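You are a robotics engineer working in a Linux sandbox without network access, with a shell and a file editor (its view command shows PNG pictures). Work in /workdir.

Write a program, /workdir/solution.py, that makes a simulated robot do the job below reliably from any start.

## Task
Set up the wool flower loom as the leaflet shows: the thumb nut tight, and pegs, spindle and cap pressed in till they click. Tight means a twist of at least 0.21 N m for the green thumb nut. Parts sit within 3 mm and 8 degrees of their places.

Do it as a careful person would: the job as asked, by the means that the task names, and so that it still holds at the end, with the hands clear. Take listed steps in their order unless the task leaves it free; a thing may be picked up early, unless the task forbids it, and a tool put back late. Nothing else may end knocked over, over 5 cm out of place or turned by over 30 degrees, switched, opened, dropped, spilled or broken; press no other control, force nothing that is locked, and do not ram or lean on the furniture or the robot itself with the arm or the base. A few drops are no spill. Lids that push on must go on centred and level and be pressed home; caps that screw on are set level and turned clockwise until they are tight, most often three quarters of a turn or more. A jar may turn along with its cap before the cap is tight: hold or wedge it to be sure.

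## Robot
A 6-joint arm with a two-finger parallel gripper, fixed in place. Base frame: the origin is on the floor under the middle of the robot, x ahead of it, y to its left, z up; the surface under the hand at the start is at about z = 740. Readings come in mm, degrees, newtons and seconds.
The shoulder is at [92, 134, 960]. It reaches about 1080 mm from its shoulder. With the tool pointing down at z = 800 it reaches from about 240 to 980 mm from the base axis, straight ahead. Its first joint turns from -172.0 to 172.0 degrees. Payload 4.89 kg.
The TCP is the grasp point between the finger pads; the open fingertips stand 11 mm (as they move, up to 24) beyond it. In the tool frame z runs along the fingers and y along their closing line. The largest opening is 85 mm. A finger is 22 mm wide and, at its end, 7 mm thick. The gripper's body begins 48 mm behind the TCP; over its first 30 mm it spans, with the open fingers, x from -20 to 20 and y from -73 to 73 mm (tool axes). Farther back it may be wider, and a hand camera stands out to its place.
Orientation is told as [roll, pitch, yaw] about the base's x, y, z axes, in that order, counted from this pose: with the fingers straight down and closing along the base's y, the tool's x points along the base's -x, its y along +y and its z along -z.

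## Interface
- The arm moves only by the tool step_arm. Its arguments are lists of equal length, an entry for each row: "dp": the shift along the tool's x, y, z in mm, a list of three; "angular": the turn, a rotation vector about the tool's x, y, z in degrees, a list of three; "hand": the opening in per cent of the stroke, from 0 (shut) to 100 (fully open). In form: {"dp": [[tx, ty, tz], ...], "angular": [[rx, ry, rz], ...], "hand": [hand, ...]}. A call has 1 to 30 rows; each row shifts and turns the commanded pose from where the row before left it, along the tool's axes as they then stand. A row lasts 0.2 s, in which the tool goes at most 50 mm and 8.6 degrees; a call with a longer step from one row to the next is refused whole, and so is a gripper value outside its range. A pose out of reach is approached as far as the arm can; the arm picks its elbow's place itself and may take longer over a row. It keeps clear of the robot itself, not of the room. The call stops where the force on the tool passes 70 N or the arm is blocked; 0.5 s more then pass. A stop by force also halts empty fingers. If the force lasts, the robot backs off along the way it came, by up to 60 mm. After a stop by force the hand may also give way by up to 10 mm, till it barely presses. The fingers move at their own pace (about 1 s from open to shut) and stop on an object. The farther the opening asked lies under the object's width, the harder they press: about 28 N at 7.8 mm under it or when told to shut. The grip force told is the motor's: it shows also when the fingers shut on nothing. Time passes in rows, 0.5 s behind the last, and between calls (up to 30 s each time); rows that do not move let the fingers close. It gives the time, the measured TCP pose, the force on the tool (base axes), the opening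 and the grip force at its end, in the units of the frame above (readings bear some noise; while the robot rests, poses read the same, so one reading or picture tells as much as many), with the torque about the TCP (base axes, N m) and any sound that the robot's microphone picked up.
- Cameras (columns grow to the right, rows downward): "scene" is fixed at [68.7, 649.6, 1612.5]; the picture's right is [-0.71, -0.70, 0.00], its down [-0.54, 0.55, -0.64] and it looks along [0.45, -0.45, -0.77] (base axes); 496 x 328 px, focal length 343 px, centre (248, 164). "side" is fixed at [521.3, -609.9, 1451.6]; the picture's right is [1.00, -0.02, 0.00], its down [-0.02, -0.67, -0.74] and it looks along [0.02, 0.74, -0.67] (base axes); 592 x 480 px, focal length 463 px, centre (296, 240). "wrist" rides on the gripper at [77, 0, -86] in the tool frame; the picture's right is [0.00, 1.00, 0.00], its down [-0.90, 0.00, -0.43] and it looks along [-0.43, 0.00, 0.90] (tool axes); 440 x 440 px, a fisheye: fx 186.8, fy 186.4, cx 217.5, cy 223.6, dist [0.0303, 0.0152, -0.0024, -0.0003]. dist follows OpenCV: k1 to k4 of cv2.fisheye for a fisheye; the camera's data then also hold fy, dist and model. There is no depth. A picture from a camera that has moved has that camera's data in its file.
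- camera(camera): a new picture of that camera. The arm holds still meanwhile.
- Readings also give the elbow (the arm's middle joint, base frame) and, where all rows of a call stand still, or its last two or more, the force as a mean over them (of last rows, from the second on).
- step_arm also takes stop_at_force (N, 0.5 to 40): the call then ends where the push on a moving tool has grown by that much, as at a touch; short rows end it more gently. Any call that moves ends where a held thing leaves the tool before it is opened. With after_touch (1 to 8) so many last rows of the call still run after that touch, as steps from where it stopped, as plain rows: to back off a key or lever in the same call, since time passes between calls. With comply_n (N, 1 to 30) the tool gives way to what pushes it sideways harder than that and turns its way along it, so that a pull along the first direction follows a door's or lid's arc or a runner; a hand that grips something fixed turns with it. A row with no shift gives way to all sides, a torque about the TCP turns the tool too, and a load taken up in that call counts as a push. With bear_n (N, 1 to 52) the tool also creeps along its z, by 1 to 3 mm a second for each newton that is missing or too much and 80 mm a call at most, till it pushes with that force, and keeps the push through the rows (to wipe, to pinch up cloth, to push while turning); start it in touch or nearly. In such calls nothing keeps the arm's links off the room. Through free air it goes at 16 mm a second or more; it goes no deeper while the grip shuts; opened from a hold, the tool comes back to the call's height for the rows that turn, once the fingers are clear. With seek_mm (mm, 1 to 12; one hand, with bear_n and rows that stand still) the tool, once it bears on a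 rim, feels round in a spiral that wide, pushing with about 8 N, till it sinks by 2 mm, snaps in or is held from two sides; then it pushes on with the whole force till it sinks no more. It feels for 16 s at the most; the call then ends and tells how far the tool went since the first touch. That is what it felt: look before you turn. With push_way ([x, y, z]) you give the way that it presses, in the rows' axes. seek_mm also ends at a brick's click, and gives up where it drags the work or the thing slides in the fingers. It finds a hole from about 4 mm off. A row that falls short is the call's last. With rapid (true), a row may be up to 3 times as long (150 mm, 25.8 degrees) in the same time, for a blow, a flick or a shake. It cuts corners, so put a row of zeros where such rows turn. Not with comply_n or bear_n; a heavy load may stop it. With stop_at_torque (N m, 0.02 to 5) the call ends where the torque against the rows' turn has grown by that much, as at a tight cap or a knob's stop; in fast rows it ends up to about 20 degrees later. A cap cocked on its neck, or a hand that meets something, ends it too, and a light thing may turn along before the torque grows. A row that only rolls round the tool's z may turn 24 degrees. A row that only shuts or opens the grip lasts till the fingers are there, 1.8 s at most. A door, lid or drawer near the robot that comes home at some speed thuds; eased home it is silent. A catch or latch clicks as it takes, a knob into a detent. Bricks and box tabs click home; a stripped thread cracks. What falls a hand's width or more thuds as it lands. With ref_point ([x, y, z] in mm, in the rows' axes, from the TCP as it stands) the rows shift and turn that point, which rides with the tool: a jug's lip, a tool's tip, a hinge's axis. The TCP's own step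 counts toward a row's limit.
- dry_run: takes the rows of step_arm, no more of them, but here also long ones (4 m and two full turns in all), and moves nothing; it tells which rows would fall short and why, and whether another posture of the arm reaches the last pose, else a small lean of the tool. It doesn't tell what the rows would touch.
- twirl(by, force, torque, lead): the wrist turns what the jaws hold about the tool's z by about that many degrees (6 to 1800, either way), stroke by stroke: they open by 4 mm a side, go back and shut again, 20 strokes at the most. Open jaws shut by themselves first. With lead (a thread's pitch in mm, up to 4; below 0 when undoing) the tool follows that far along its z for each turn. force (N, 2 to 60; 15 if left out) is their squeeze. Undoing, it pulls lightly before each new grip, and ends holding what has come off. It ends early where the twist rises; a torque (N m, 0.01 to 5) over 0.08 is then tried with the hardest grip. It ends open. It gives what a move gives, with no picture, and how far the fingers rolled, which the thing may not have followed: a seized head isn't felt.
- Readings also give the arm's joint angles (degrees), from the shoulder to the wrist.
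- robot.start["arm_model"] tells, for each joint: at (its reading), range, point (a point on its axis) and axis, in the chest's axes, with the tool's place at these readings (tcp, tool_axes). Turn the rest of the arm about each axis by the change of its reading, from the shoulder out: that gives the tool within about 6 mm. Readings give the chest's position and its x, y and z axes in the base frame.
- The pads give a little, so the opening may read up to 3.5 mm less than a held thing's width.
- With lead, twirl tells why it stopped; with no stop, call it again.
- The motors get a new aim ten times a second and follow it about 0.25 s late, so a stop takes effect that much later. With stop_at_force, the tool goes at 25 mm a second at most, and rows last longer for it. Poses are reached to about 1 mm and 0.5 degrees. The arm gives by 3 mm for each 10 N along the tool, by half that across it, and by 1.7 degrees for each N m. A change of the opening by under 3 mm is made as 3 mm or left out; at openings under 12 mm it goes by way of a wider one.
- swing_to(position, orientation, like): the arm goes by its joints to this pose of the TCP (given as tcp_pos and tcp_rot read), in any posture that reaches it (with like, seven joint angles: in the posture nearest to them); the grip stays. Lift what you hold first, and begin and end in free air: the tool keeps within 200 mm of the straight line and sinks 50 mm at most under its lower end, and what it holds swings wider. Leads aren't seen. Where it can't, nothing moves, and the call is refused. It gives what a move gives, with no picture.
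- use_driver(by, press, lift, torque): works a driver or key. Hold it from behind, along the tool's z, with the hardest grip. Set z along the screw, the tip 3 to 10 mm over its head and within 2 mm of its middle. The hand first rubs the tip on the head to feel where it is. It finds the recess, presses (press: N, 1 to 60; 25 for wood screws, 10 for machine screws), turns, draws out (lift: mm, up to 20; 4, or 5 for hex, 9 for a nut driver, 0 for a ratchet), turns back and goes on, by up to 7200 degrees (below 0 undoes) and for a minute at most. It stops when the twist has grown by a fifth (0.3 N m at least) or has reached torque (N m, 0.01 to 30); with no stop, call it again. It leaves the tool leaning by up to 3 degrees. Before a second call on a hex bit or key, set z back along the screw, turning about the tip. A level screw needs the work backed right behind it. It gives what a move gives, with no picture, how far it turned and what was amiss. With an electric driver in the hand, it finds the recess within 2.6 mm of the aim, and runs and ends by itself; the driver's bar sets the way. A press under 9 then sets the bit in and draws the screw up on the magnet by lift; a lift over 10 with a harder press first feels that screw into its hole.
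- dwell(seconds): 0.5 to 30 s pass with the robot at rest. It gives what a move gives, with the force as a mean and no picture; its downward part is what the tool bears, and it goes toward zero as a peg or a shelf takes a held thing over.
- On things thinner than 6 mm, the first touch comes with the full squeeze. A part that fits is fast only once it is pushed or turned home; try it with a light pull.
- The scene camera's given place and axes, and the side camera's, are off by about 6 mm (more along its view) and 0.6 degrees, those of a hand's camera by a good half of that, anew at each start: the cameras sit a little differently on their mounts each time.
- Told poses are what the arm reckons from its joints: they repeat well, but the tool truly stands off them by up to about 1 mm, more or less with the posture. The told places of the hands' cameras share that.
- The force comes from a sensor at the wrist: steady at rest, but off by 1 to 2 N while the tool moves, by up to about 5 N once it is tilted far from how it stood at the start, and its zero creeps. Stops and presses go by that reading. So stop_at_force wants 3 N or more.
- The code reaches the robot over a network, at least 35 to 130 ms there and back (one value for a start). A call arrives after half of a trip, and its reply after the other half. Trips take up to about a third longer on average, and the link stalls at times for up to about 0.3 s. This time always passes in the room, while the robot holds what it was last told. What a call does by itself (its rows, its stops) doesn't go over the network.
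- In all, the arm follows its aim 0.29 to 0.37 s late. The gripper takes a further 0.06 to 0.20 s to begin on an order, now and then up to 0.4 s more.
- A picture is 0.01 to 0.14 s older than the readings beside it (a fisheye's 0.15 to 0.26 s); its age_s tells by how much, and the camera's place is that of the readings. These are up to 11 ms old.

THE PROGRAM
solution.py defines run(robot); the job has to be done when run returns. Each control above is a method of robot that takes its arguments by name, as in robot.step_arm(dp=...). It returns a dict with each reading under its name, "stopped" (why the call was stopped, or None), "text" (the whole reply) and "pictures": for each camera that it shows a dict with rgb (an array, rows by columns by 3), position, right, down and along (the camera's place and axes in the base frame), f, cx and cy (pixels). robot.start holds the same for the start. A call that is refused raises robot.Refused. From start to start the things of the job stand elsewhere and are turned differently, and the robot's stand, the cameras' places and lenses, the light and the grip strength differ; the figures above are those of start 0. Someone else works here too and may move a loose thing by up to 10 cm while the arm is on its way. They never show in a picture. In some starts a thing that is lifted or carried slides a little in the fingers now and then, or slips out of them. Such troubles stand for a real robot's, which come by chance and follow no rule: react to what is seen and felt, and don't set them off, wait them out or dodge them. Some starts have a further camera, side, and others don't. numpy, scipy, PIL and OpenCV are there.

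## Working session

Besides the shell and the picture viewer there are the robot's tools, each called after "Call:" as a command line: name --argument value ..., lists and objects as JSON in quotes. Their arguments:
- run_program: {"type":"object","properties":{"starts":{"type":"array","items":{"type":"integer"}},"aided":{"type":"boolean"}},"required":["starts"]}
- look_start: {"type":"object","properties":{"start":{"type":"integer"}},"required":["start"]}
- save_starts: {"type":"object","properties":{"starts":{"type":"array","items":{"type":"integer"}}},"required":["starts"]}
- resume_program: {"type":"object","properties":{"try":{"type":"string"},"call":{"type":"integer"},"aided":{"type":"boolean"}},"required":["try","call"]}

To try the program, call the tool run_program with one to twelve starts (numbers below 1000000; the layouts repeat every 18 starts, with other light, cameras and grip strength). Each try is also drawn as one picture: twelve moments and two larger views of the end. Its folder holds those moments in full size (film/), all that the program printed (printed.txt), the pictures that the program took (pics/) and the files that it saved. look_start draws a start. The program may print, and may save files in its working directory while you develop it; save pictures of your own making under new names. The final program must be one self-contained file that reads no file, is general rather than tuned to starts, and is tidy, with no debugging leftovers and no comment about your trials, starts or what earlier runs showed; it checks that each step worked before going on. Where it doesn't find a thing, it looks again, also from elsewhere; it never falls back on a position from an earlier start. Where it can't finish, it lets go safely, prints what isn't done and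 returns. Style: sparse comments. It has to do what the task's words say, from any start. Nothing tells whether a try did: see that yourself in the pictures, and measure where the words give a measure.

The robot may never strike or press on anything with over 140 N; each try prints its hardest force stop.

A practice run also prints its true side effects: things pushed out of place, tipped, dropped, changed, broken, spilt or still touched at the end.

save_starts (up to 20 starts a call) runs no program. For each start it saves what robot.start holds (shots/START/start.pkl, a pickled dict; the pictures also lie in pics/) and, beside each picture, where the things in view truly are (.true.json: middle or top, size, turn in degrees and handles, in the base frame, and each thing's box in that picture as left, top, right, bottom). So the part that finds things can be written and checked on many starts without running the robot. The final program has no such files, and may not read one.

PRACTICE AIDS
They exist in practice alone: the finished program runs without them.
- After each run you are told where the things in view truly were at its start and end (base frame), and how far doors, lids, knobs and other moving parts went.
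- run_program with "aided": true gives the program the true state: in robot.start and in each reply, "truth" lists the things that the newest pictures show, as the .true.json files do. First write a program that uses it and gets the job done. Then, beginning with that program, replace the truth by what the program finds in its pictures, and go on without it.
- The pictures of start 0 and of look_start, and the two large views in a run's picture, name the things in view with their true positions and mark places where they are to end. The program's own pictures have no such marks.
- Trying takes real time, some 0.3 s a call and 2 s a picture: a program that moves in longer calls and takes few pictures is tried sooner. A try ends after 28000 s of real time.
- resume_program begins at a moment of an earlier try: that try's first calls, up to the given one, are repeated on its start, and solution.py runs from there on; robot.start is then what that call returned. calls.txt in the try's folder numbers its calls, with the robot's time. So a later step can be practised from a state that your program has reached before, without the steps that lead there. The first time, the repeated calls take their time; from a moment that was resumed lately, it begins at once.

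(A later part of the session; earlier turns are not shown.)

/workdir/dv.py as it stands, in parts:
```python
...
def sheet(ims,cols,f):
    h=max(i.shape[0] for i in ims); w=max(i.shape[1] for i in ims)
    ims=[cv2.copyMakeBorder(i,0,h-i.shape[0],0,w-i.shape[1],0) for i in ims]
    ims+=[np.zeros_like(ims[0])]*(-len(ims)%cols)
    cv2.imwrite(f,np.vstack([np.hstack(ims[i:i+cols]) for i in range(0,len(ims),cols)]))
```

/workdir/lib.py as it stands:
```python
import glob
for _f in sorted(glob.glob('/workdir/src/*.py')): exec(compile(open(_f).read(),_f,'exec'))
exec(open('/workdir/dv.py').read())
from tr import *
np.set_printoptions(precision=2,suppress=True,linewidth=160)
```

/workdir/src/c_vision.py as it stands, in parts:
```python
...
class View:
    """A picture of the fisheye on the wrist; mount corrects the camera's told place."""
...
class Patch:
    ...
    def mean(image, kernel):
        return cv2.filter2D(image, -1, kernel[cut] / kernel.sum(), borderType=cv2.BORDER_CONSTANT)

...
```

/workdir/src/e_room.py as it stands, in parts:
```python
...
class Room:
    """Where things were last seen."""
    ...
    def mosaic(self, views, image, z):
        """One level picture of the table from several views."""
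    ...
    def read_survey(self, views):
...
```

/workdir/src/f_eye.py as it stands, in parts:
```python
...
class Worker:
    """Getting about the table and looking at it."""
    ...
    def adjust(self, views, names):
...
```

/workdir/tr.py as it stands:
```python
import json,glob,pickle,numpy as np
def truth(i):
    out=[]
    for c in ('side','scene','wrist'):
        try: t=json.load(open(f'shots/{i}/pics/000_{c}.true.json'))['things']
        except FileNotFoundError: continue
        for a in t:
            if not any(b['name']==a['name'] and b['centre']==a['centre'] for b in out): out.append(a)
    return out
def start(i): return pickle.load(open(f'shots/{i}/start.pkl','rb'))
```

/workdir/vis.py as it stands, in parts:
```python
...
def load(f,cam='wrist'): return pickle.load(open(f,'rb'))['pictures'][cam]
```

```bash
cd /workdir; cat >> dv.py <<'E'
def views(run,who=None,mount=None):
    out=[]
    for f in sorted(glob.glob(f'/workdir/runs/{run}/v*.pkl')):
        d=pickle.load(open(f,'rb'))
        if who is None or d['who']==who:
            v=View(d['picture'],d['mount'] if mount is None else np.array(mount,float),d['tool'],d['opening'],d['tc']); v.file=f; v.d=d; out.append(v)
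    return out
class FakeRobot:
    def __init__(s): s.start=start(0)
E
cat > t6.py <<'E'
from lib import *
ims=[]
for i in (0,3,10):
    sv=views(f'008_start{i}','survey'); r=Room()
    ch=[r.mosaic(sv,lambda v:v.rgb[...,k].copy(),740) for k in (2,1,0)]
    im=np.dstack([c[1]*c[2] for c in ch]).astype(np.uint8)
    w=r.mosaic(sv,white_share,740)[1]
    ims+= [im,np.dstack([(w*255).astype(np.uint8)]*3)]
sheet(ims,2,'v/a.png')
for i in (3,15,0):
    w=Worker(FakeRobot()); sv=views(f'008_start{i}','survey'); w.room.read_survey(sv); cv=views(f'008_start{i}','calibrate')
    res,marks=w.adjust(cv,['base','block']); e=res.fun[:2*len(marks)].reshape(-1,2)*.25
    print(i,res.x, np.sqrt(np.diag(np.linalg.inv(res.jac.T@res.jac))))
    for v in cv:
        k=[j for j,m in enumerate(marks) if m[0] is v]
        print('  ',v.eye.round(),len(k),e[k].mean(0),e[k].std(0),v.picture['age_s'])
E
python3 t6.py
```

```text
3 [ -3.     4.75  -3.92  -0.03  -0.26  -0.45  -1.21 605.11 299.81  -0.44 592.85  31.87  -0.49] [0.28 0.37 0.34 0.11 0.1  0.14 0.17 0.3  0.11 0.18 0.44 0.17 0.19]
   [477. 181. 948.] 6 [-0.05  0.13] [0.11 0.09] 0.234
   [662. 203. 925.] 5 [0.01 0.23] [0.02 0.17] 0.234
   [609.  83. 948.] 5 [-0.03  0.05] [0.22 0.06] 0.205
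   [591. 203. 942.] 7 [0.37 0.5 ] [0.27 0.59] 0.236
   [596. 199. 942.] 5 [-0.2  -0.03] [0.06 0.17] 0.222
   [593. 195. 942.] 6 [-0.03 -0.19] [0.09 0.15] 0.228
   [588. 197. 942.] 7 [ 0.   -0.13] [0.17 0.15] 0.214
   [575. 315. 948.] 2 [ 0.13 -0.16] [0.13 0.04] 0.216
   [597. 129. 925.] 4 [-0.11 -0.09] [0.25 0.1 ] 0.207
15 [  2.55  -0.62  -1.7    0.23  -0.5    0.2   -0.9  604.69 251.95   0.33 596.04 -16.11   0.18] [0.28 0.3  0.3  0.09 0.1  0.15 0.19 0.34 0.1  0.2  0.47 0.17 0.2 ]
   [477. 147. 942.] 5 [-0.38 -0.26] [0.18 0.09] 0.241
   [659. 151. 924.] 5 [0.21 0.16] [0.21 0.11] 0.25
   [596.  29. 943.] 5 [0.11 0.54] [0.2  0.16] 0.254
   [595. 144. 938.] 7 [-0.   -0.11] [0.08 0.07] 0.231
   [593. 148. 938.] 4 [-0.04 -0.24] [0.1  0.11] 0.244
   [596. 150. 937.] 6 [0.02 0.04] [0.08 0.1 ] 0.233
   [598. 147. 938.] 7 [0.05 0.01] [0.11 0.12] 0.249
   [595. 267. 942.] 2 [0.39 0.21] [0.07 0.01] 0.246
   [600.  83. 923.] 4 [-0.29 -0.06] [0.19 0.1 ] 0.232
0 [  0.25   0.62  -3.83   0.19   0.01  -0.2   -1.35 603.81 200.73   0.22 594.76 -67.22   0.23] [0.22 0.3  0.27 0.09 0.08 0.13 0.15 0.27 0.08 0.16 0.4  0.14 0.17]
   [476. 107. 945.] 5 [ 0.2  -0.01] [0.08 0.09] 0.152
   [661.  94. 925.] 6 [ 0.01 -0.04] [0.06 0.13] 0.177
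   [587. -20. 945.] 5 [-0.07  0.04] [0.19 0.06] 0.171
   [595.  98. 941.] 6 [-0.09  0.1 ] [0.05 0.06] 0.153
   [593.  99. 940.] 5 [-0.07 -0.11] [0.18 0.11] 0.156
   [595. 100. 941.] 7 [-0.14 -0.11] [0.12 0.17] 0.183
   [595. 100. 940.] 6 [ 0.15 -0.07] [0.17 0.15] 0.176
   [603. 218. 945.] 2 [0.07 0.1 ] [0.03 0.04] 0.168
   [591.  34. 925.] 5 [0.03 0.15] [0.06 0.18] 0.16
```

View /workdir/v/a.png

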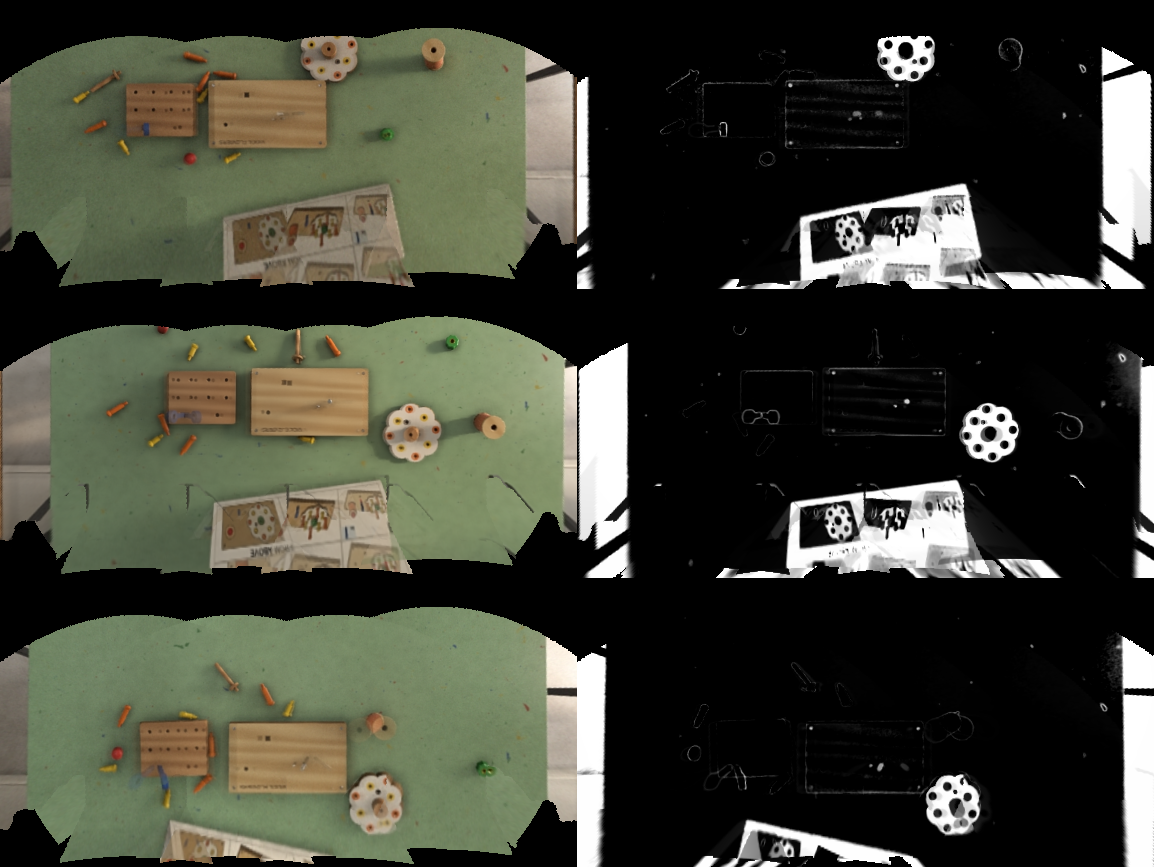

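```bash
cd /workdir; ls; wc -l src/*.py *.py; cat src/a_geo.py src/b_shapes.py
```

```text
__pycache__
base0.py
build.sh
cal_off.py
dbg.py
dv.py
lib.py
pics
runs
shots
solution.py
src
start0
t1.py
t2.py
t3.py
t4.py
t5.py
t6.py
tr.py
v
vis.py
x1.py
   54 src/a_geo.py
  112 src/b_shapes.py
  179 src/c_vision.py
  155 src/d_arm.py
  199 src/e_room.py
  156 src/f_eye.py
   31 base0.py
   39 cal_off.py
   11 dbg.py
   45 dv.py
    5 lib.py
  870 solution.py
    8 t1.py
   21 t2.py
   11 t3.py
   19 t4.py
    5 t5.py
   16 t6.py
   10 tr.py
   14 vis.py
    4 x1.py
 1964 total
"""Sets up the wool flower loom: disc, nut, yellow pegs, orange pegs, spindle, bobbin, cap, guide."""
from functools import lru_cache

import cv2
import numpy as np
from scipy import ndimage
from scipy.optimize import least_squares
from scipy.spatial.transform import Rotation

UP = np.array([0.0, 0.0, 1.0])


class Failed(Exception):
    """A step could not be done."""


def unit(v):
    v = np.asarray(v, float)
    return v / np.linalg.norm(v, axis=-1, keepdims=True)


def turn(axis, degrees):
    return Rotation.from_rotvec(unit(axis) * np.radians(degrees)).as_matrix()


def heading(degrees):
    return np.array([np.cos(np.radians(degrees)), np.sin(np.radians(degrees)), 0.0])


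def bearing(v):
    return float(np.degrees(np.arctan2(v[1], v[0])))


def wrap(degrees, period=360.0):
    return (degrees + period / 2) % period - period / 2


def at_height(p, z):
    return np.array([p[0], p[1], z], float)


def apart(p, q):
    return float(np.hypot(p[0] - q[0], p[1] - q[1]))


def tool_axes(yaw, lean=0.0):
    """Tool axes as columns. The camera is on the side opposite to yaw; lean > 0 lowers that side."""
    return turn(UP, yaw) @ turn([0, 1, 0], -lean) @ np.diag([-1.0, 1.0, -1.0])


def angle_between(R, Q):
    return float(np.degrees(Rotation.from_matrix(R.T @ Q).magnitude()))


# Shapes are lists of convex pieces, each an array of points. Lengths are in mm.

def peg_profile(length):
    return [(0, 2.5), (1, 3.5), (11, 3.5), (11, 6), (length - 9, 6), (length - 6, 8), (length - 3, 8), (length, 5)]


# Round parts: (distance from the lower end, radius).
PROFILE = {
    'yellow': peg_profile(41),
    'orange': peg_profile(57),
    'spindle': [(0, 3), (1, 4), (11.5, 4), (11.5, 13), (17.5, 13), (17.5, 5), (86, 5), (88, 3.5)],
    'nut': [(0, 14.6), (14.5, 14.6), (16, 13.3)],
    'cap': [(0, 11), (2, 12.5), (9, 13), (13, 12), (17, 8.5), (20, 3)],
    'bobbin': [(0, 24), (5, 24), (5, 22), (55, 22), (55, 24), (60, 24)],
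    'disc': [(0, 68), (14, 68), (14, 17), (30, 17)],
}
# A lying part: the slope of its axis in degrees, and the height of the axis at the lower end.
LYING = {'yellow': (4.76, 5.07), 'orange': (2.86, 5.44), 'spindle': (-6.66, 14.94)}
BASE_SIZE = (160, 290, 22)
BLOCK_SIZE = (126, 170, 20)
# Places on the boards; y runs along the long side.
BOLT, GUIDE_HOLE, SPINDLE_HOLE = (0, 55), (-45, -55), (25, -105)
BOLT_HEIGHT = 46
INDEX_RADIUS, INDEX_ANGLE = 30, -67.5
BLOCK_HOLES = [(x, y) for x in (-42, 0) for y in (-63, -21, 21, 63)] + [(42, 42)]
BLOCK_GUIDE = (42, -42)
DISC_THICK, RING_RADIUS = 14, 9
# The disc's peg holes: colour, radius and angle from the index hole.
RINGS = [('orange', 58, a - 22.5) if a % 90 == 0 else ('yellow', 47, a - 22.5) for a in range(0, 360, 45)]
LEAFLET_WIDTH, LEAFLET_DEPTH, LEAFLET_HEIGHT = 420, 195, 265


def circle(middle, axis, radius, count=24):
    u = unit(np.cross(axis, UP if abs(axis[2]) < 0.9 else [1, 0, 0]))
    t = np.linspace(0, 2 * np.pi, count, endpoint=False)[:, None]
    return middle + radius * (np.cos(t) * u + np.sin(t) * np.cross(axis, u))


def turned(kind, foot, axis=UP):
    rim = circle(np.zeros(3), axis, 1.0, 32)
    rims = [(s, foot + s * axis + r * rim) for s, r in PROFILE[kind]]
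    return [np.vstack([a, b]) for (s, a), (t, b) in zip(rims, rims[1:]) if t > s]


def box(x, y, z):
    return np.array([[i, j, k] for i in x for j in y for k in z], float)


def on_board(pose, xy, z=0.0):
    """A point given in the frame pose = (x, y, z, yaw)."""
    return np.asarray(pose[:3], float) + turn(UP, pose[3]) @ [xy[0], xy[1], z]


def board(pose, size):
    """A board whose top has its middle at pose."""
    corners = box((-size[0] / 2, size[0] / 2), (-size[1] / 2, size[1] / 2), (-size[2], 0))
    return [corners @ turn(UP, pose[3]).T + pose[:3]]


def lying(kind, middle, yaw, floor):
    """Lower end and axis of a part that lies on a level surface and points its head along yaw."""
    slope, height = LYING[kind]
    axis = heading(yaw) * np.cos(np.radians(slope)) + UP * np.sin(np.radians(slope))
    return at_height(at_height(middle, 0) - axis * PROFILE[kind][-1][0] / 2, floor + height), axis


def guide_shape(foot, axis, across):
    """The yarn guide; across is the direction through its eye."""
    frame = np.array([across, np.cross(axis, across), axis])
    t = np.radians(np.arange(0, 361, 30))
    eye = [[[x, r * np.cos(a), 56 + r * np.sin(a)] for x in (-5, 5) for r in (6.5, 13.2) for a in pair]
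           for pair in zip(t, t[1:])]
    return [np.array(p) @ frame + foot for p in [box((-5, 5), (-5, 5), (0, 46))] + eye]


def tip_reach(opening):
    """How far the fingertips stand beyond the TCP."""
    return float(np.interp(opening, [0, 14, 24, 34, 51, 64, 75, 85], [23.9, 24.2, 23.8, 22.9, 20.8, 17.7, 14.5, 10.8]))


def finger_pieces(opening):
    tip, y = tip_reach(opening), opening / 2
    return [box((-w, w), (side * a, side * b), z) for side in (1, -1)
            for w, a, b, z in ((11, y, y + 7, (tip - 38, tip)), (7.5, y + 7, y + 13.5, (tip - 38, tip - 6)))]


def body_pieces(opening):
    tip, y = tip_reach(opening), opening / 2
    pieces = []
    for side in (1, -1):
        for w, low, high in ((19.5, (y, y + 14, tip - 38), (5, 20, -80)),
                             (14, (y + 12, y + 29, tip - 42), (45, 62 + opening / 8, -64 - opening / 4))):
            pieces.append(np.array([[x, side * v, z] for x in (-w, w) for k in (0, 1)
                                    for v, z in ((high[k], high[2]), (low[k], low[2]))]))
    return pieces + [box((-20, 20), (-42, 42), (-100, -49))]


WRIST_PIECES = [box((-39, 39), (-39, 39), (-285, -100)), box((63, 99), (-17, 17), (-119, -83)),
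                box((39, 63), (-10, 10), (-130, -106)), box((-58, -39), (-22, 22), (-123, -85))]
CAMERA = np.array([77.0, 0.0, -86.0])


def skin(piece, spacing):
    """Points on the faces of an eight-cornered piece."""
    c = piece.reshape(2, 2, 2, 3)
    steps = [np.linspace(0, 1, int(np.linalg.norm(np.diff(c, axis=i), axis=-1).max() / spacing) + 2) for i in range(3)]
    grid = np.stack(np.meshgrid(*steps, indexing='ij'), -1).reshape(-1, 3)
    grid = grid[((grid == 0) | (grid == 1)).any(1)]
    u, v, w = (np.stack([1 - g, g], 1) for g in grid.T)
    return np.einsum('ni,nj,nk,ijkd->nd', u, v, w, c)
```

```bash
cd /workdir; cat src/c_vision.py src/d_arm.py
```

```text
# Colours as (log R/G, log G/B), counted from the colour of the table.
COLOURS = {'table': (0, 0), 'wood': (0.38, 0.1), 'grey': (0.2, -0.18), 'orange': (0.82, 0.55), 'yellow': (0.35, 1.0),
           'red': (1.2, -0.12), 'green': (-0.5, 0.48), 'blue': (-0.22, -0.76)}
COLOUR_OF = {'yellow': 'yellow', 'orange': 'orange', 'spindle': 'wood', 'nut': 'green', 'cap': 'red', 'guide': 'blue'}


def blur(image, sigma):
    return cv2.GaussianBlur(image, (0, 0), sigma)


def disk(radius):
    r = int(np.ceil(radius))
    return (np.hypot(*np.mgrid[-r:r + 1, -r:r + 1]) <= radius + 1e-6).astype(np.uint8)


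def grow(image, radius):
    return cv2.dilate(np.asarray(image, np.float32), disk(radius))


class View:
    """A picture of the fisheye on the wrist; mount corrects the camera's told place."""

    def __init__(self, picture, mount, tool, opening, table_colour=None):
        self.picture, self.tool, self.opening = picture, tool, opening
        self.focal = np.array([picture['f'], picture['fy']], float)
        self.middle = np.array([picture['cx'], picture['cy']], float)
        self.place(mount)
        self.rgb = np.asarray(picture['rgb'], np.float32)
        logs = np.log(blur(self.rgb, 0.6) + 6)
        self.light = self.rgb.mean(2)
        self.chroma = np.dstack([logs[..., 0] - logs[..., 1], logs[..., 1] - logs[..., 2]])
        self.clear = self.unhidden()
        self.table_colour = self.find_table_colour() if table_colour is None else table_colour
        self.shares = {}

    def place(self, mount):
        axes = np.array([self.picture[k] for k in ('right', 'down', 'along')], float)
        self.eye = np.asarray(self.picture['position'], float) + mount[:3] @ axes
        self.axes = Rotation.from_rotvec(np.radians(mount[3:6])).as_matrix() @ axes

    def project(self, points):
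        q = (np.asarray(points, float) - self.eye) @ self.axes.T
        r = np.hypot(q[..., 0], q[..., 1]) + 1e-9
        t = np.minimum(np.arctan2(r, q[..., 2]), 1.6)
        k, s = self.picture['dist'], t * t
        scale = t * (1 + s * (k[0] + s * (k[1] + s * (k[2] + s * k[3])))) / r
        return self.middle + self.focal * q[..., :2] * scale[..., None]

    def unhidden(self):
        """1 where the picture shows the room, 0 on the hand and outside the lens's circle."""
        hand = np.zeros(self.light.shape, np.uint8)
        p, R = self.tool
        for piece in finger_pieces(self.opening) + body_pieces(self.opening) + WRIST_PIECES[:1]:
            pixels = self.project(skin(piece, 15) @ R.T + p)
            cv2.fillConvexPoly(hand, cv2.convexHull(np.round(pixels).astype(np.int32)), 1)
        rows, cols = np.indices(hand.shape)
        inside = np.hypot(cols - self.middle[0], rows - self.middle[1]) < 0.46 * hand.shape[0]
        return (inside & (grow(hand, 3) == 0)).astype(np.float32)

    def find_table_colour(self):
        a, b = self.chroma[..., 0], self.chroma[..., 1]
        lit = (self.clear > 0) & (self.light > 30)
        green = lit & (b - a > 0.5 * (np.percentile((b - a)[lit], 80) + 0.1))
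        if green.sum() < 2000:
            raise Failed('the table is not in view')
        return np.median(self.chroma[green], 0)

    def share(self, colour):
        """How surely each pixel has this colour, from 0 to 1."""
        if colour not in self.shares:
            own, c = np.array(COLOURS[colour]), self.chroma - self.table_colour
            ways = [(np.array(other), own - other) for name, other in COLOURS.items() if name != colour]
            lead = np.min([(c - other) @ way / (way @ way) for other, way in ways], 0)
            self.shares[colour] = np.clip(0.5 + 1.8 * (lead - 0.5), 0, 1).astype(np.float32)
        return self.shares[colour]


class Patch:
    """A flat grid in space onto which a view is mapped. If level, rows run along x and columns along y."""

    def __init__(self, view, middle, half, step, level=True):
        self.view, self.step = view, step
        middle = np.asarray(middle, float)
        self.normal = UP if level else unit(view.eye - middle)
        u = np.array([1.0, 0, 0]) if level else unit(np.cross(view.axes[0], self.normal))
        self.axes = np.array([u, np.cross(self.normal, u)])
        count = np.round(np.broadcast_to(half, 2) / step).astype(int)
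        self.origin = middle - step * count @ self.axes
        self.shape = tuple(2 * count + 1)
        self.points = self.point(np.moveaxis(np.indices(self.shape), 0, -1))
        self.pixels = view.project(self.points).astype(np.float32)
        self.clear = self.take(view.clear)

    def point(self, cell):
        return self.origin + self.step * np.asarray(cell, float) @ self.axes

    def take(self, image):
        return cv2.remap(image, self.pixels[..., 0], self.pixels[..., 1], cv2.INTER_LINEAR)

    def share(self, colour):
        return self.take(self.view.share(colour))

    def draw(self, pieces, fine=1):
        """The outline of a shape as the view's camera sees it."""
        canvas = np.zeros((self.shape[0] * fine, self.shape[1] * fine), np.uint8)
        eye = self.view.eye
        depth = (eye - self.origin) @ self.normal
        for piece in pieces:
            d = piece - eye
            q = eye + d * (depth / np.maximum(-d @ self.normal, 0.05 * depth))[:, None]
            cells = ((q - self.origin) @ self.axes.T / self.step + 0.5) * fine - 0.5
            hull = cv2.convexHull(np.round(cells[:, ::-1] * 16).astype(np.int32))
            cv2.fillConvexPoly(canvas, hull, 255, cv2.LINE_8, 4)
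        return cv2.resize(canvas, self.shape[::-1], interpolation=cv2.INTER_AREA).astype(np.float32) / 255


def match_map(outline, seen, weight, rim=3):
    """For each shift of an outline: how well it is filled with the colour, less how much lies round it."""
    band = grow(outline, rim + 1) - grow(outline, 1)
    rows, cols = np.nonzero(band + outline)
    middle = np.array(outline.shape) // 2
    r, c = np.abs(rows - middle[0]).max(), np.abs(cols - middle[1]).max()
    cut = np.s_[middle[0] - r:middle[0] + r + 1, middle[1] - c:middle[1] + c + 1]

    def mean(image, kernel):
        return cv2.filter2D(image, -1, kernel[cut] / kernel.sum(), borderType=cv2.BORDER_CONSTANT)

    return mean(weight * (2 * seen - 1), outline) - 0.6 * mean(weight * seen, band)


def best_match(patch, shape, yaws, seen, weight, allowed=True):
    """Best (score, x, y, yaw) for shape(x, y, yaw) on a level patch."""
    middle = patch.point(np.array(patch.shape) // 2)
    best = (-1.0, middle[0], middle[1], 0.0)
    for yaw in yaws:
        score = match_map(patch.draw(shape(middle[0], middle[1], yaw), 2), seen, weight)
        score = np.where(allowed, score, -1)
        cell = np.unravel_index(np.argmax(score), score.shape)
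        best = max(best, (float(score[cell]), *patch.point(cell)[:2], float(yaw)))
    return best


def fit_outline(sights, shape, start, steps, stiffness=0.02):
    """Fits shape(*x) to sights = [(patch, seen, weight)]. Returns x and the share of the outline that agrees."""
    x, steps = np.array(start, float), np.asarray(steps, float)
    for sigma, rounds in ((3.0, 3), (1.3, 4)):
        def misfit(values):
            pieces = shape(*values)
            return np.concatenate([blur(w * (p.draw(pieces, 3) - seen), sigma).ravel() for p, seen, w in sights])

        for _ in range(rounds):
            J = np.array([(misfit(x + d) - misfit(x - d)) / 2 for d in np.diag(steps)], float)
            pull = stiffness * (x - start) / steps
            change = np.clip(np.linalg.solve(J @ J.T + stiffness * np.eye(len(x)), -J @ misfit(x) - pull), -4, 4)
            x += change * steps
            if np.abs(change).max() < 0.08:
                break
    drawn = [(p.draw(shape(*x), 3), seen, w) for p, seen, w in sights]
    return x, sum((d * w * (seen > 0.5)).sum() for d, seen, w in drawn) / (sum((d * w).sum() for d, _, w in drawn) + 20)


def dark_spot(view, near, radius, search):
    """The middle of a hole in a light surface, or None."""
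    patch = Patch(view, near, search + radius + 5, 0.4)
    light = patch.take(view.light)
    off = np.linalg.norm(patch.points - near, axis=-1)
    spot = patch.point(np.unravel_index(np.argmin(np.where(off < search, blur(light, radius * 1.2), 1e9)), off.shape))
    for _ in range(3):
        off = np.linalg.norm(patch.points - spot, axis=-1)
        round_it = (off > radius + 1.5) & (off < radius + 4)
        ground, darkest = np.median(light[round_it]), light[off < radius].min()
        if darkest > 0.5 * ground or patch.clear[off < radius + 3].min() < 1 \
                or np.percentile(light[round_it], 5) < 0.6 * ground:
            return None
        weight = np.clip(2 * (ground - light) / (ground - darkest) - 0.5, 0, 1) * (off < radius + 2)
        spot = np.tensordot(weight, patch.points, 2) / weight.sum()
    return spot


class Pose:
    """A place of the TCP with the closing line level."""

    def __init__(self, p, yaw, lean=0.0):
        self.p, self.yaw, self.lean = np.array(p, float), float(yaw), float(lean)
        self.R = tool_axes(yaw, lean)

    def shifted(self, by):
        return Pose(self.p + by, self.yaw, self.lean)

    def lifted(self, z):
        return Pose(at_height(self.p, z), self.yaw, self.lean)

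    def towards(self, other, share):
        return Pose(*(a + share * (b - a) for a, b in ((self.p, other.p), (self.yaw, other.yaw), (self.lean, other.lean))))

    def world(self, local):
        return np.asarray(local, float) @ self.R.T + self.p

    def local(self, point):
        return (np.asarray(point, float) - self.p) @ self.R


def pose_with(local, point, yaw, lean=0.0):
    """The pose that brings a point of the tool to a point of the room."""
    return Pose(point - tool_axes(yaw, lean) @ local, yaw, lean)


class Kinematics:
    def __init__(self, start):
        model = start['arm_model']
        point, axis = np.array(model['point']), np.array(model['axis'])
        side = axis[1]

        def span(a, b):
            return np.linalg.norm(np.cross(b - a, side))

        self.shoulder = np.array(start['chest position']) + at_height(point[0], point[1][2])
        centre = point[6] - axis[6] * ((point[6] - point[5]) @ axis[6])
        self.offset = (centre - point[0]) @ side
        self.upper, self.fore, self.wrist = span(point[1], point[3]), span(point[3], point[4]), span(point[5], centre)
        self.hand = np.linalg.norm(np.array(model['tcp']) - centre)

    def pan(self, pose):
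        w = pose.p - self.hand * pose.R[:, 2] - self.shoulder
        return bearing(w) - np.degrees(np.arcsin(min(1.0, self.offset / np.hypot(w[0], w[1]))))

    def unwound(self, pose):
        """The same pose, its yaw counted so that the last joint stays in its range."""
        pan = self.pan(pose)
        return Pose(pose.p, pan + wrap(pose.yaw - pan), pose.lean)

    def solve(self, pose):
        """(degrees to spare in the joints, points on the wrist); the first is negative out of reach."""
        pan, z = self.pan(pose), pose.R[:, 2]
        out, side = heading(pan), heading(pan + 90)
        centre = pose.p - self.hand * z
        link = unit(np.cross(side, z) + 1e-9)
        elbow_end = centre + self.wrist * link
        reach = np.hypot((elbow_end - self.shoulder) @ out, elbow_end[2] - self.shoulder[2])
        cosine = (reach ** 2 - self.upper ** 2 - self.fore ** 2) / (2 * self.upper * self.fore)
        elbow = np.degrees(np.arccos(np.clip(cosine, -1, 1)))
        roll = np.degrees(np.arctan2(-link @ pose.R[:, 1], link @ pose.R[:, 0]))
        roll = pan - pose.yaw + wrap(roll - pan + pose.yaw)
        spare = min(elbow - 22, 142 - elbow, 168 - abs(roll), 68 - np.degrees(np.arcsin(min(1.0, abs(z @ side)))))
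        return spare, np.array([elbow_end - side * k for k in (-15, 60, 135, 175)] + [centre])


class Arm:
    """Moves the hand and keeps track of the pose that it was last told."""

    def __init__(self, robot):
        self.robot = robot
        self.kin = Kinematics(robot.start)
        self.hand = 100.0
        self.sounds = []
        self.read(robot.start)
        self.aim = self.pose
        self.aim_R = self.R

    def read(self, reply):
        self.reply = reply
        self.p = np.array(reply['tcp_pos'], float)
        self.R = Rotation.from_euler('xyz', reply['tcp_rot'], degrees=True).as_matrix() @ tool_axes(0)
        yaw = bearing(self.R[:, 1]) - 90
        guess = reply['joint angles'][0] - reply['joint angles'][-1]
        lean = np.degrees(np.arctan2(self.R[:, 2] @ heading(yaw), -self.R[2, 2]))
        self.pose = Pose(self.p, guess + wrap(yaw - guess), lean)
        self.force = np.array(reply['wrist_force'], float)
        self.opening, self.squeeze = reply['opening'], reply['finger_force']
        self.stopped = reply['stopped']
        self.sounds += [line for line in reply['text'].splitlines() if 'click' in line]
        return reply

    def resync(self):
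        self.aim, self.aim_R = self.pose, self.R

    def follow(self, poses, **options):
        """Runs one row for each pose; False if it was stopped on the way."""
        for first in range(0, len(poses), 30):
            p, R, dp, angular = self.aim.p, self.aim_R, [], []
            for pose in poses[first:first + 30]:
                dp.append((R.T @ (pose.p - p)).tolist())
                angular.append(Rotation.from_matrix(R.T @ pose.R).as_rotvec(degrees=True).tolist())
                p, R = pose.p, pose.R
            begin = self.aim
            self.read(self.robot.step_arm(dp=dp, angular=angular, hand=[self.hand] * len(dp), **options))
            self.aim, self.aim_R = pose, pose.R
            if self.stopped or np.linalg.norm(self.p - pose.p) > 12:
                way = pose.p - begin.p
                share = (self.p - begin.p) @ way / (way @ way + 1e-9)
                self.aim = begin.towards(pose, share)
                self.aim_R = self.aim.R
                if np.linalg.norm(self.aim.p - self.p) > 2.5 or angle_between(self.aim_R, self.R) > 1.5:
                    self.resync()
                return False
        return True

    def move(self, *stations, step=40.0, turn_step=7.5, settle=0, **options):
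        poses, here = [], self.aim
        for there in stations:
            size = max(np.linalg.norm(there.p - here.p) / step,
                       np.hypot(there.yaw - here.yaw, there.lean - here.lean) / turn_step)
            count = int(np.ceil(size)) + (1 if size > 2 else 0)
            shares = np.arange(1, count + 1) / max(count, 1)
            if size > 2:
                shares = (np.arange(1, count + 1) - 0.5) / (count - 1)
                shares[-1] = 1
            poses += [here.towards(there, s) for s in shares]
            here = there
        done = self.follow(poses + [here] * max(settle, 0 if poses else 1), **options)
        if done and settle and not options:
            self.correct()
        return done

    def correct(self):
        """Draws the reckoned aim a little towards the readings, so that it cannot drift."""
        if np.linalg.norm(self.p - self.aim.p) < 3:
            self.aim = self.aim.shifted(0.3 * (self.p - self.aim.p))
            self.aim_R = self.aim_R @ Rotation.from_rotvec(0.3 * Rotation.from_matrix(self.aim_R.T @ self.R).as_rotvec()).as_matrix()

    def probe(self, by, force, step=1.0):
        """Moves in a line till the force rises; True at a touch."""
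        count = int(np.ceil(np.linalg.norm(by) / step))
        poses = [self.aim.shifted(np.asarray(by) * (i + 1) / count) for i in range(count)]
        return not self.follow(poses, stop_at_force=force)

    def set_opening(self, width):
        self.hand = float(np.clip(width / 0.85, 0, 100))

    def fingers(self, width):
        self.set_opening(width)
        self.follow([self.aim] * 3)
```

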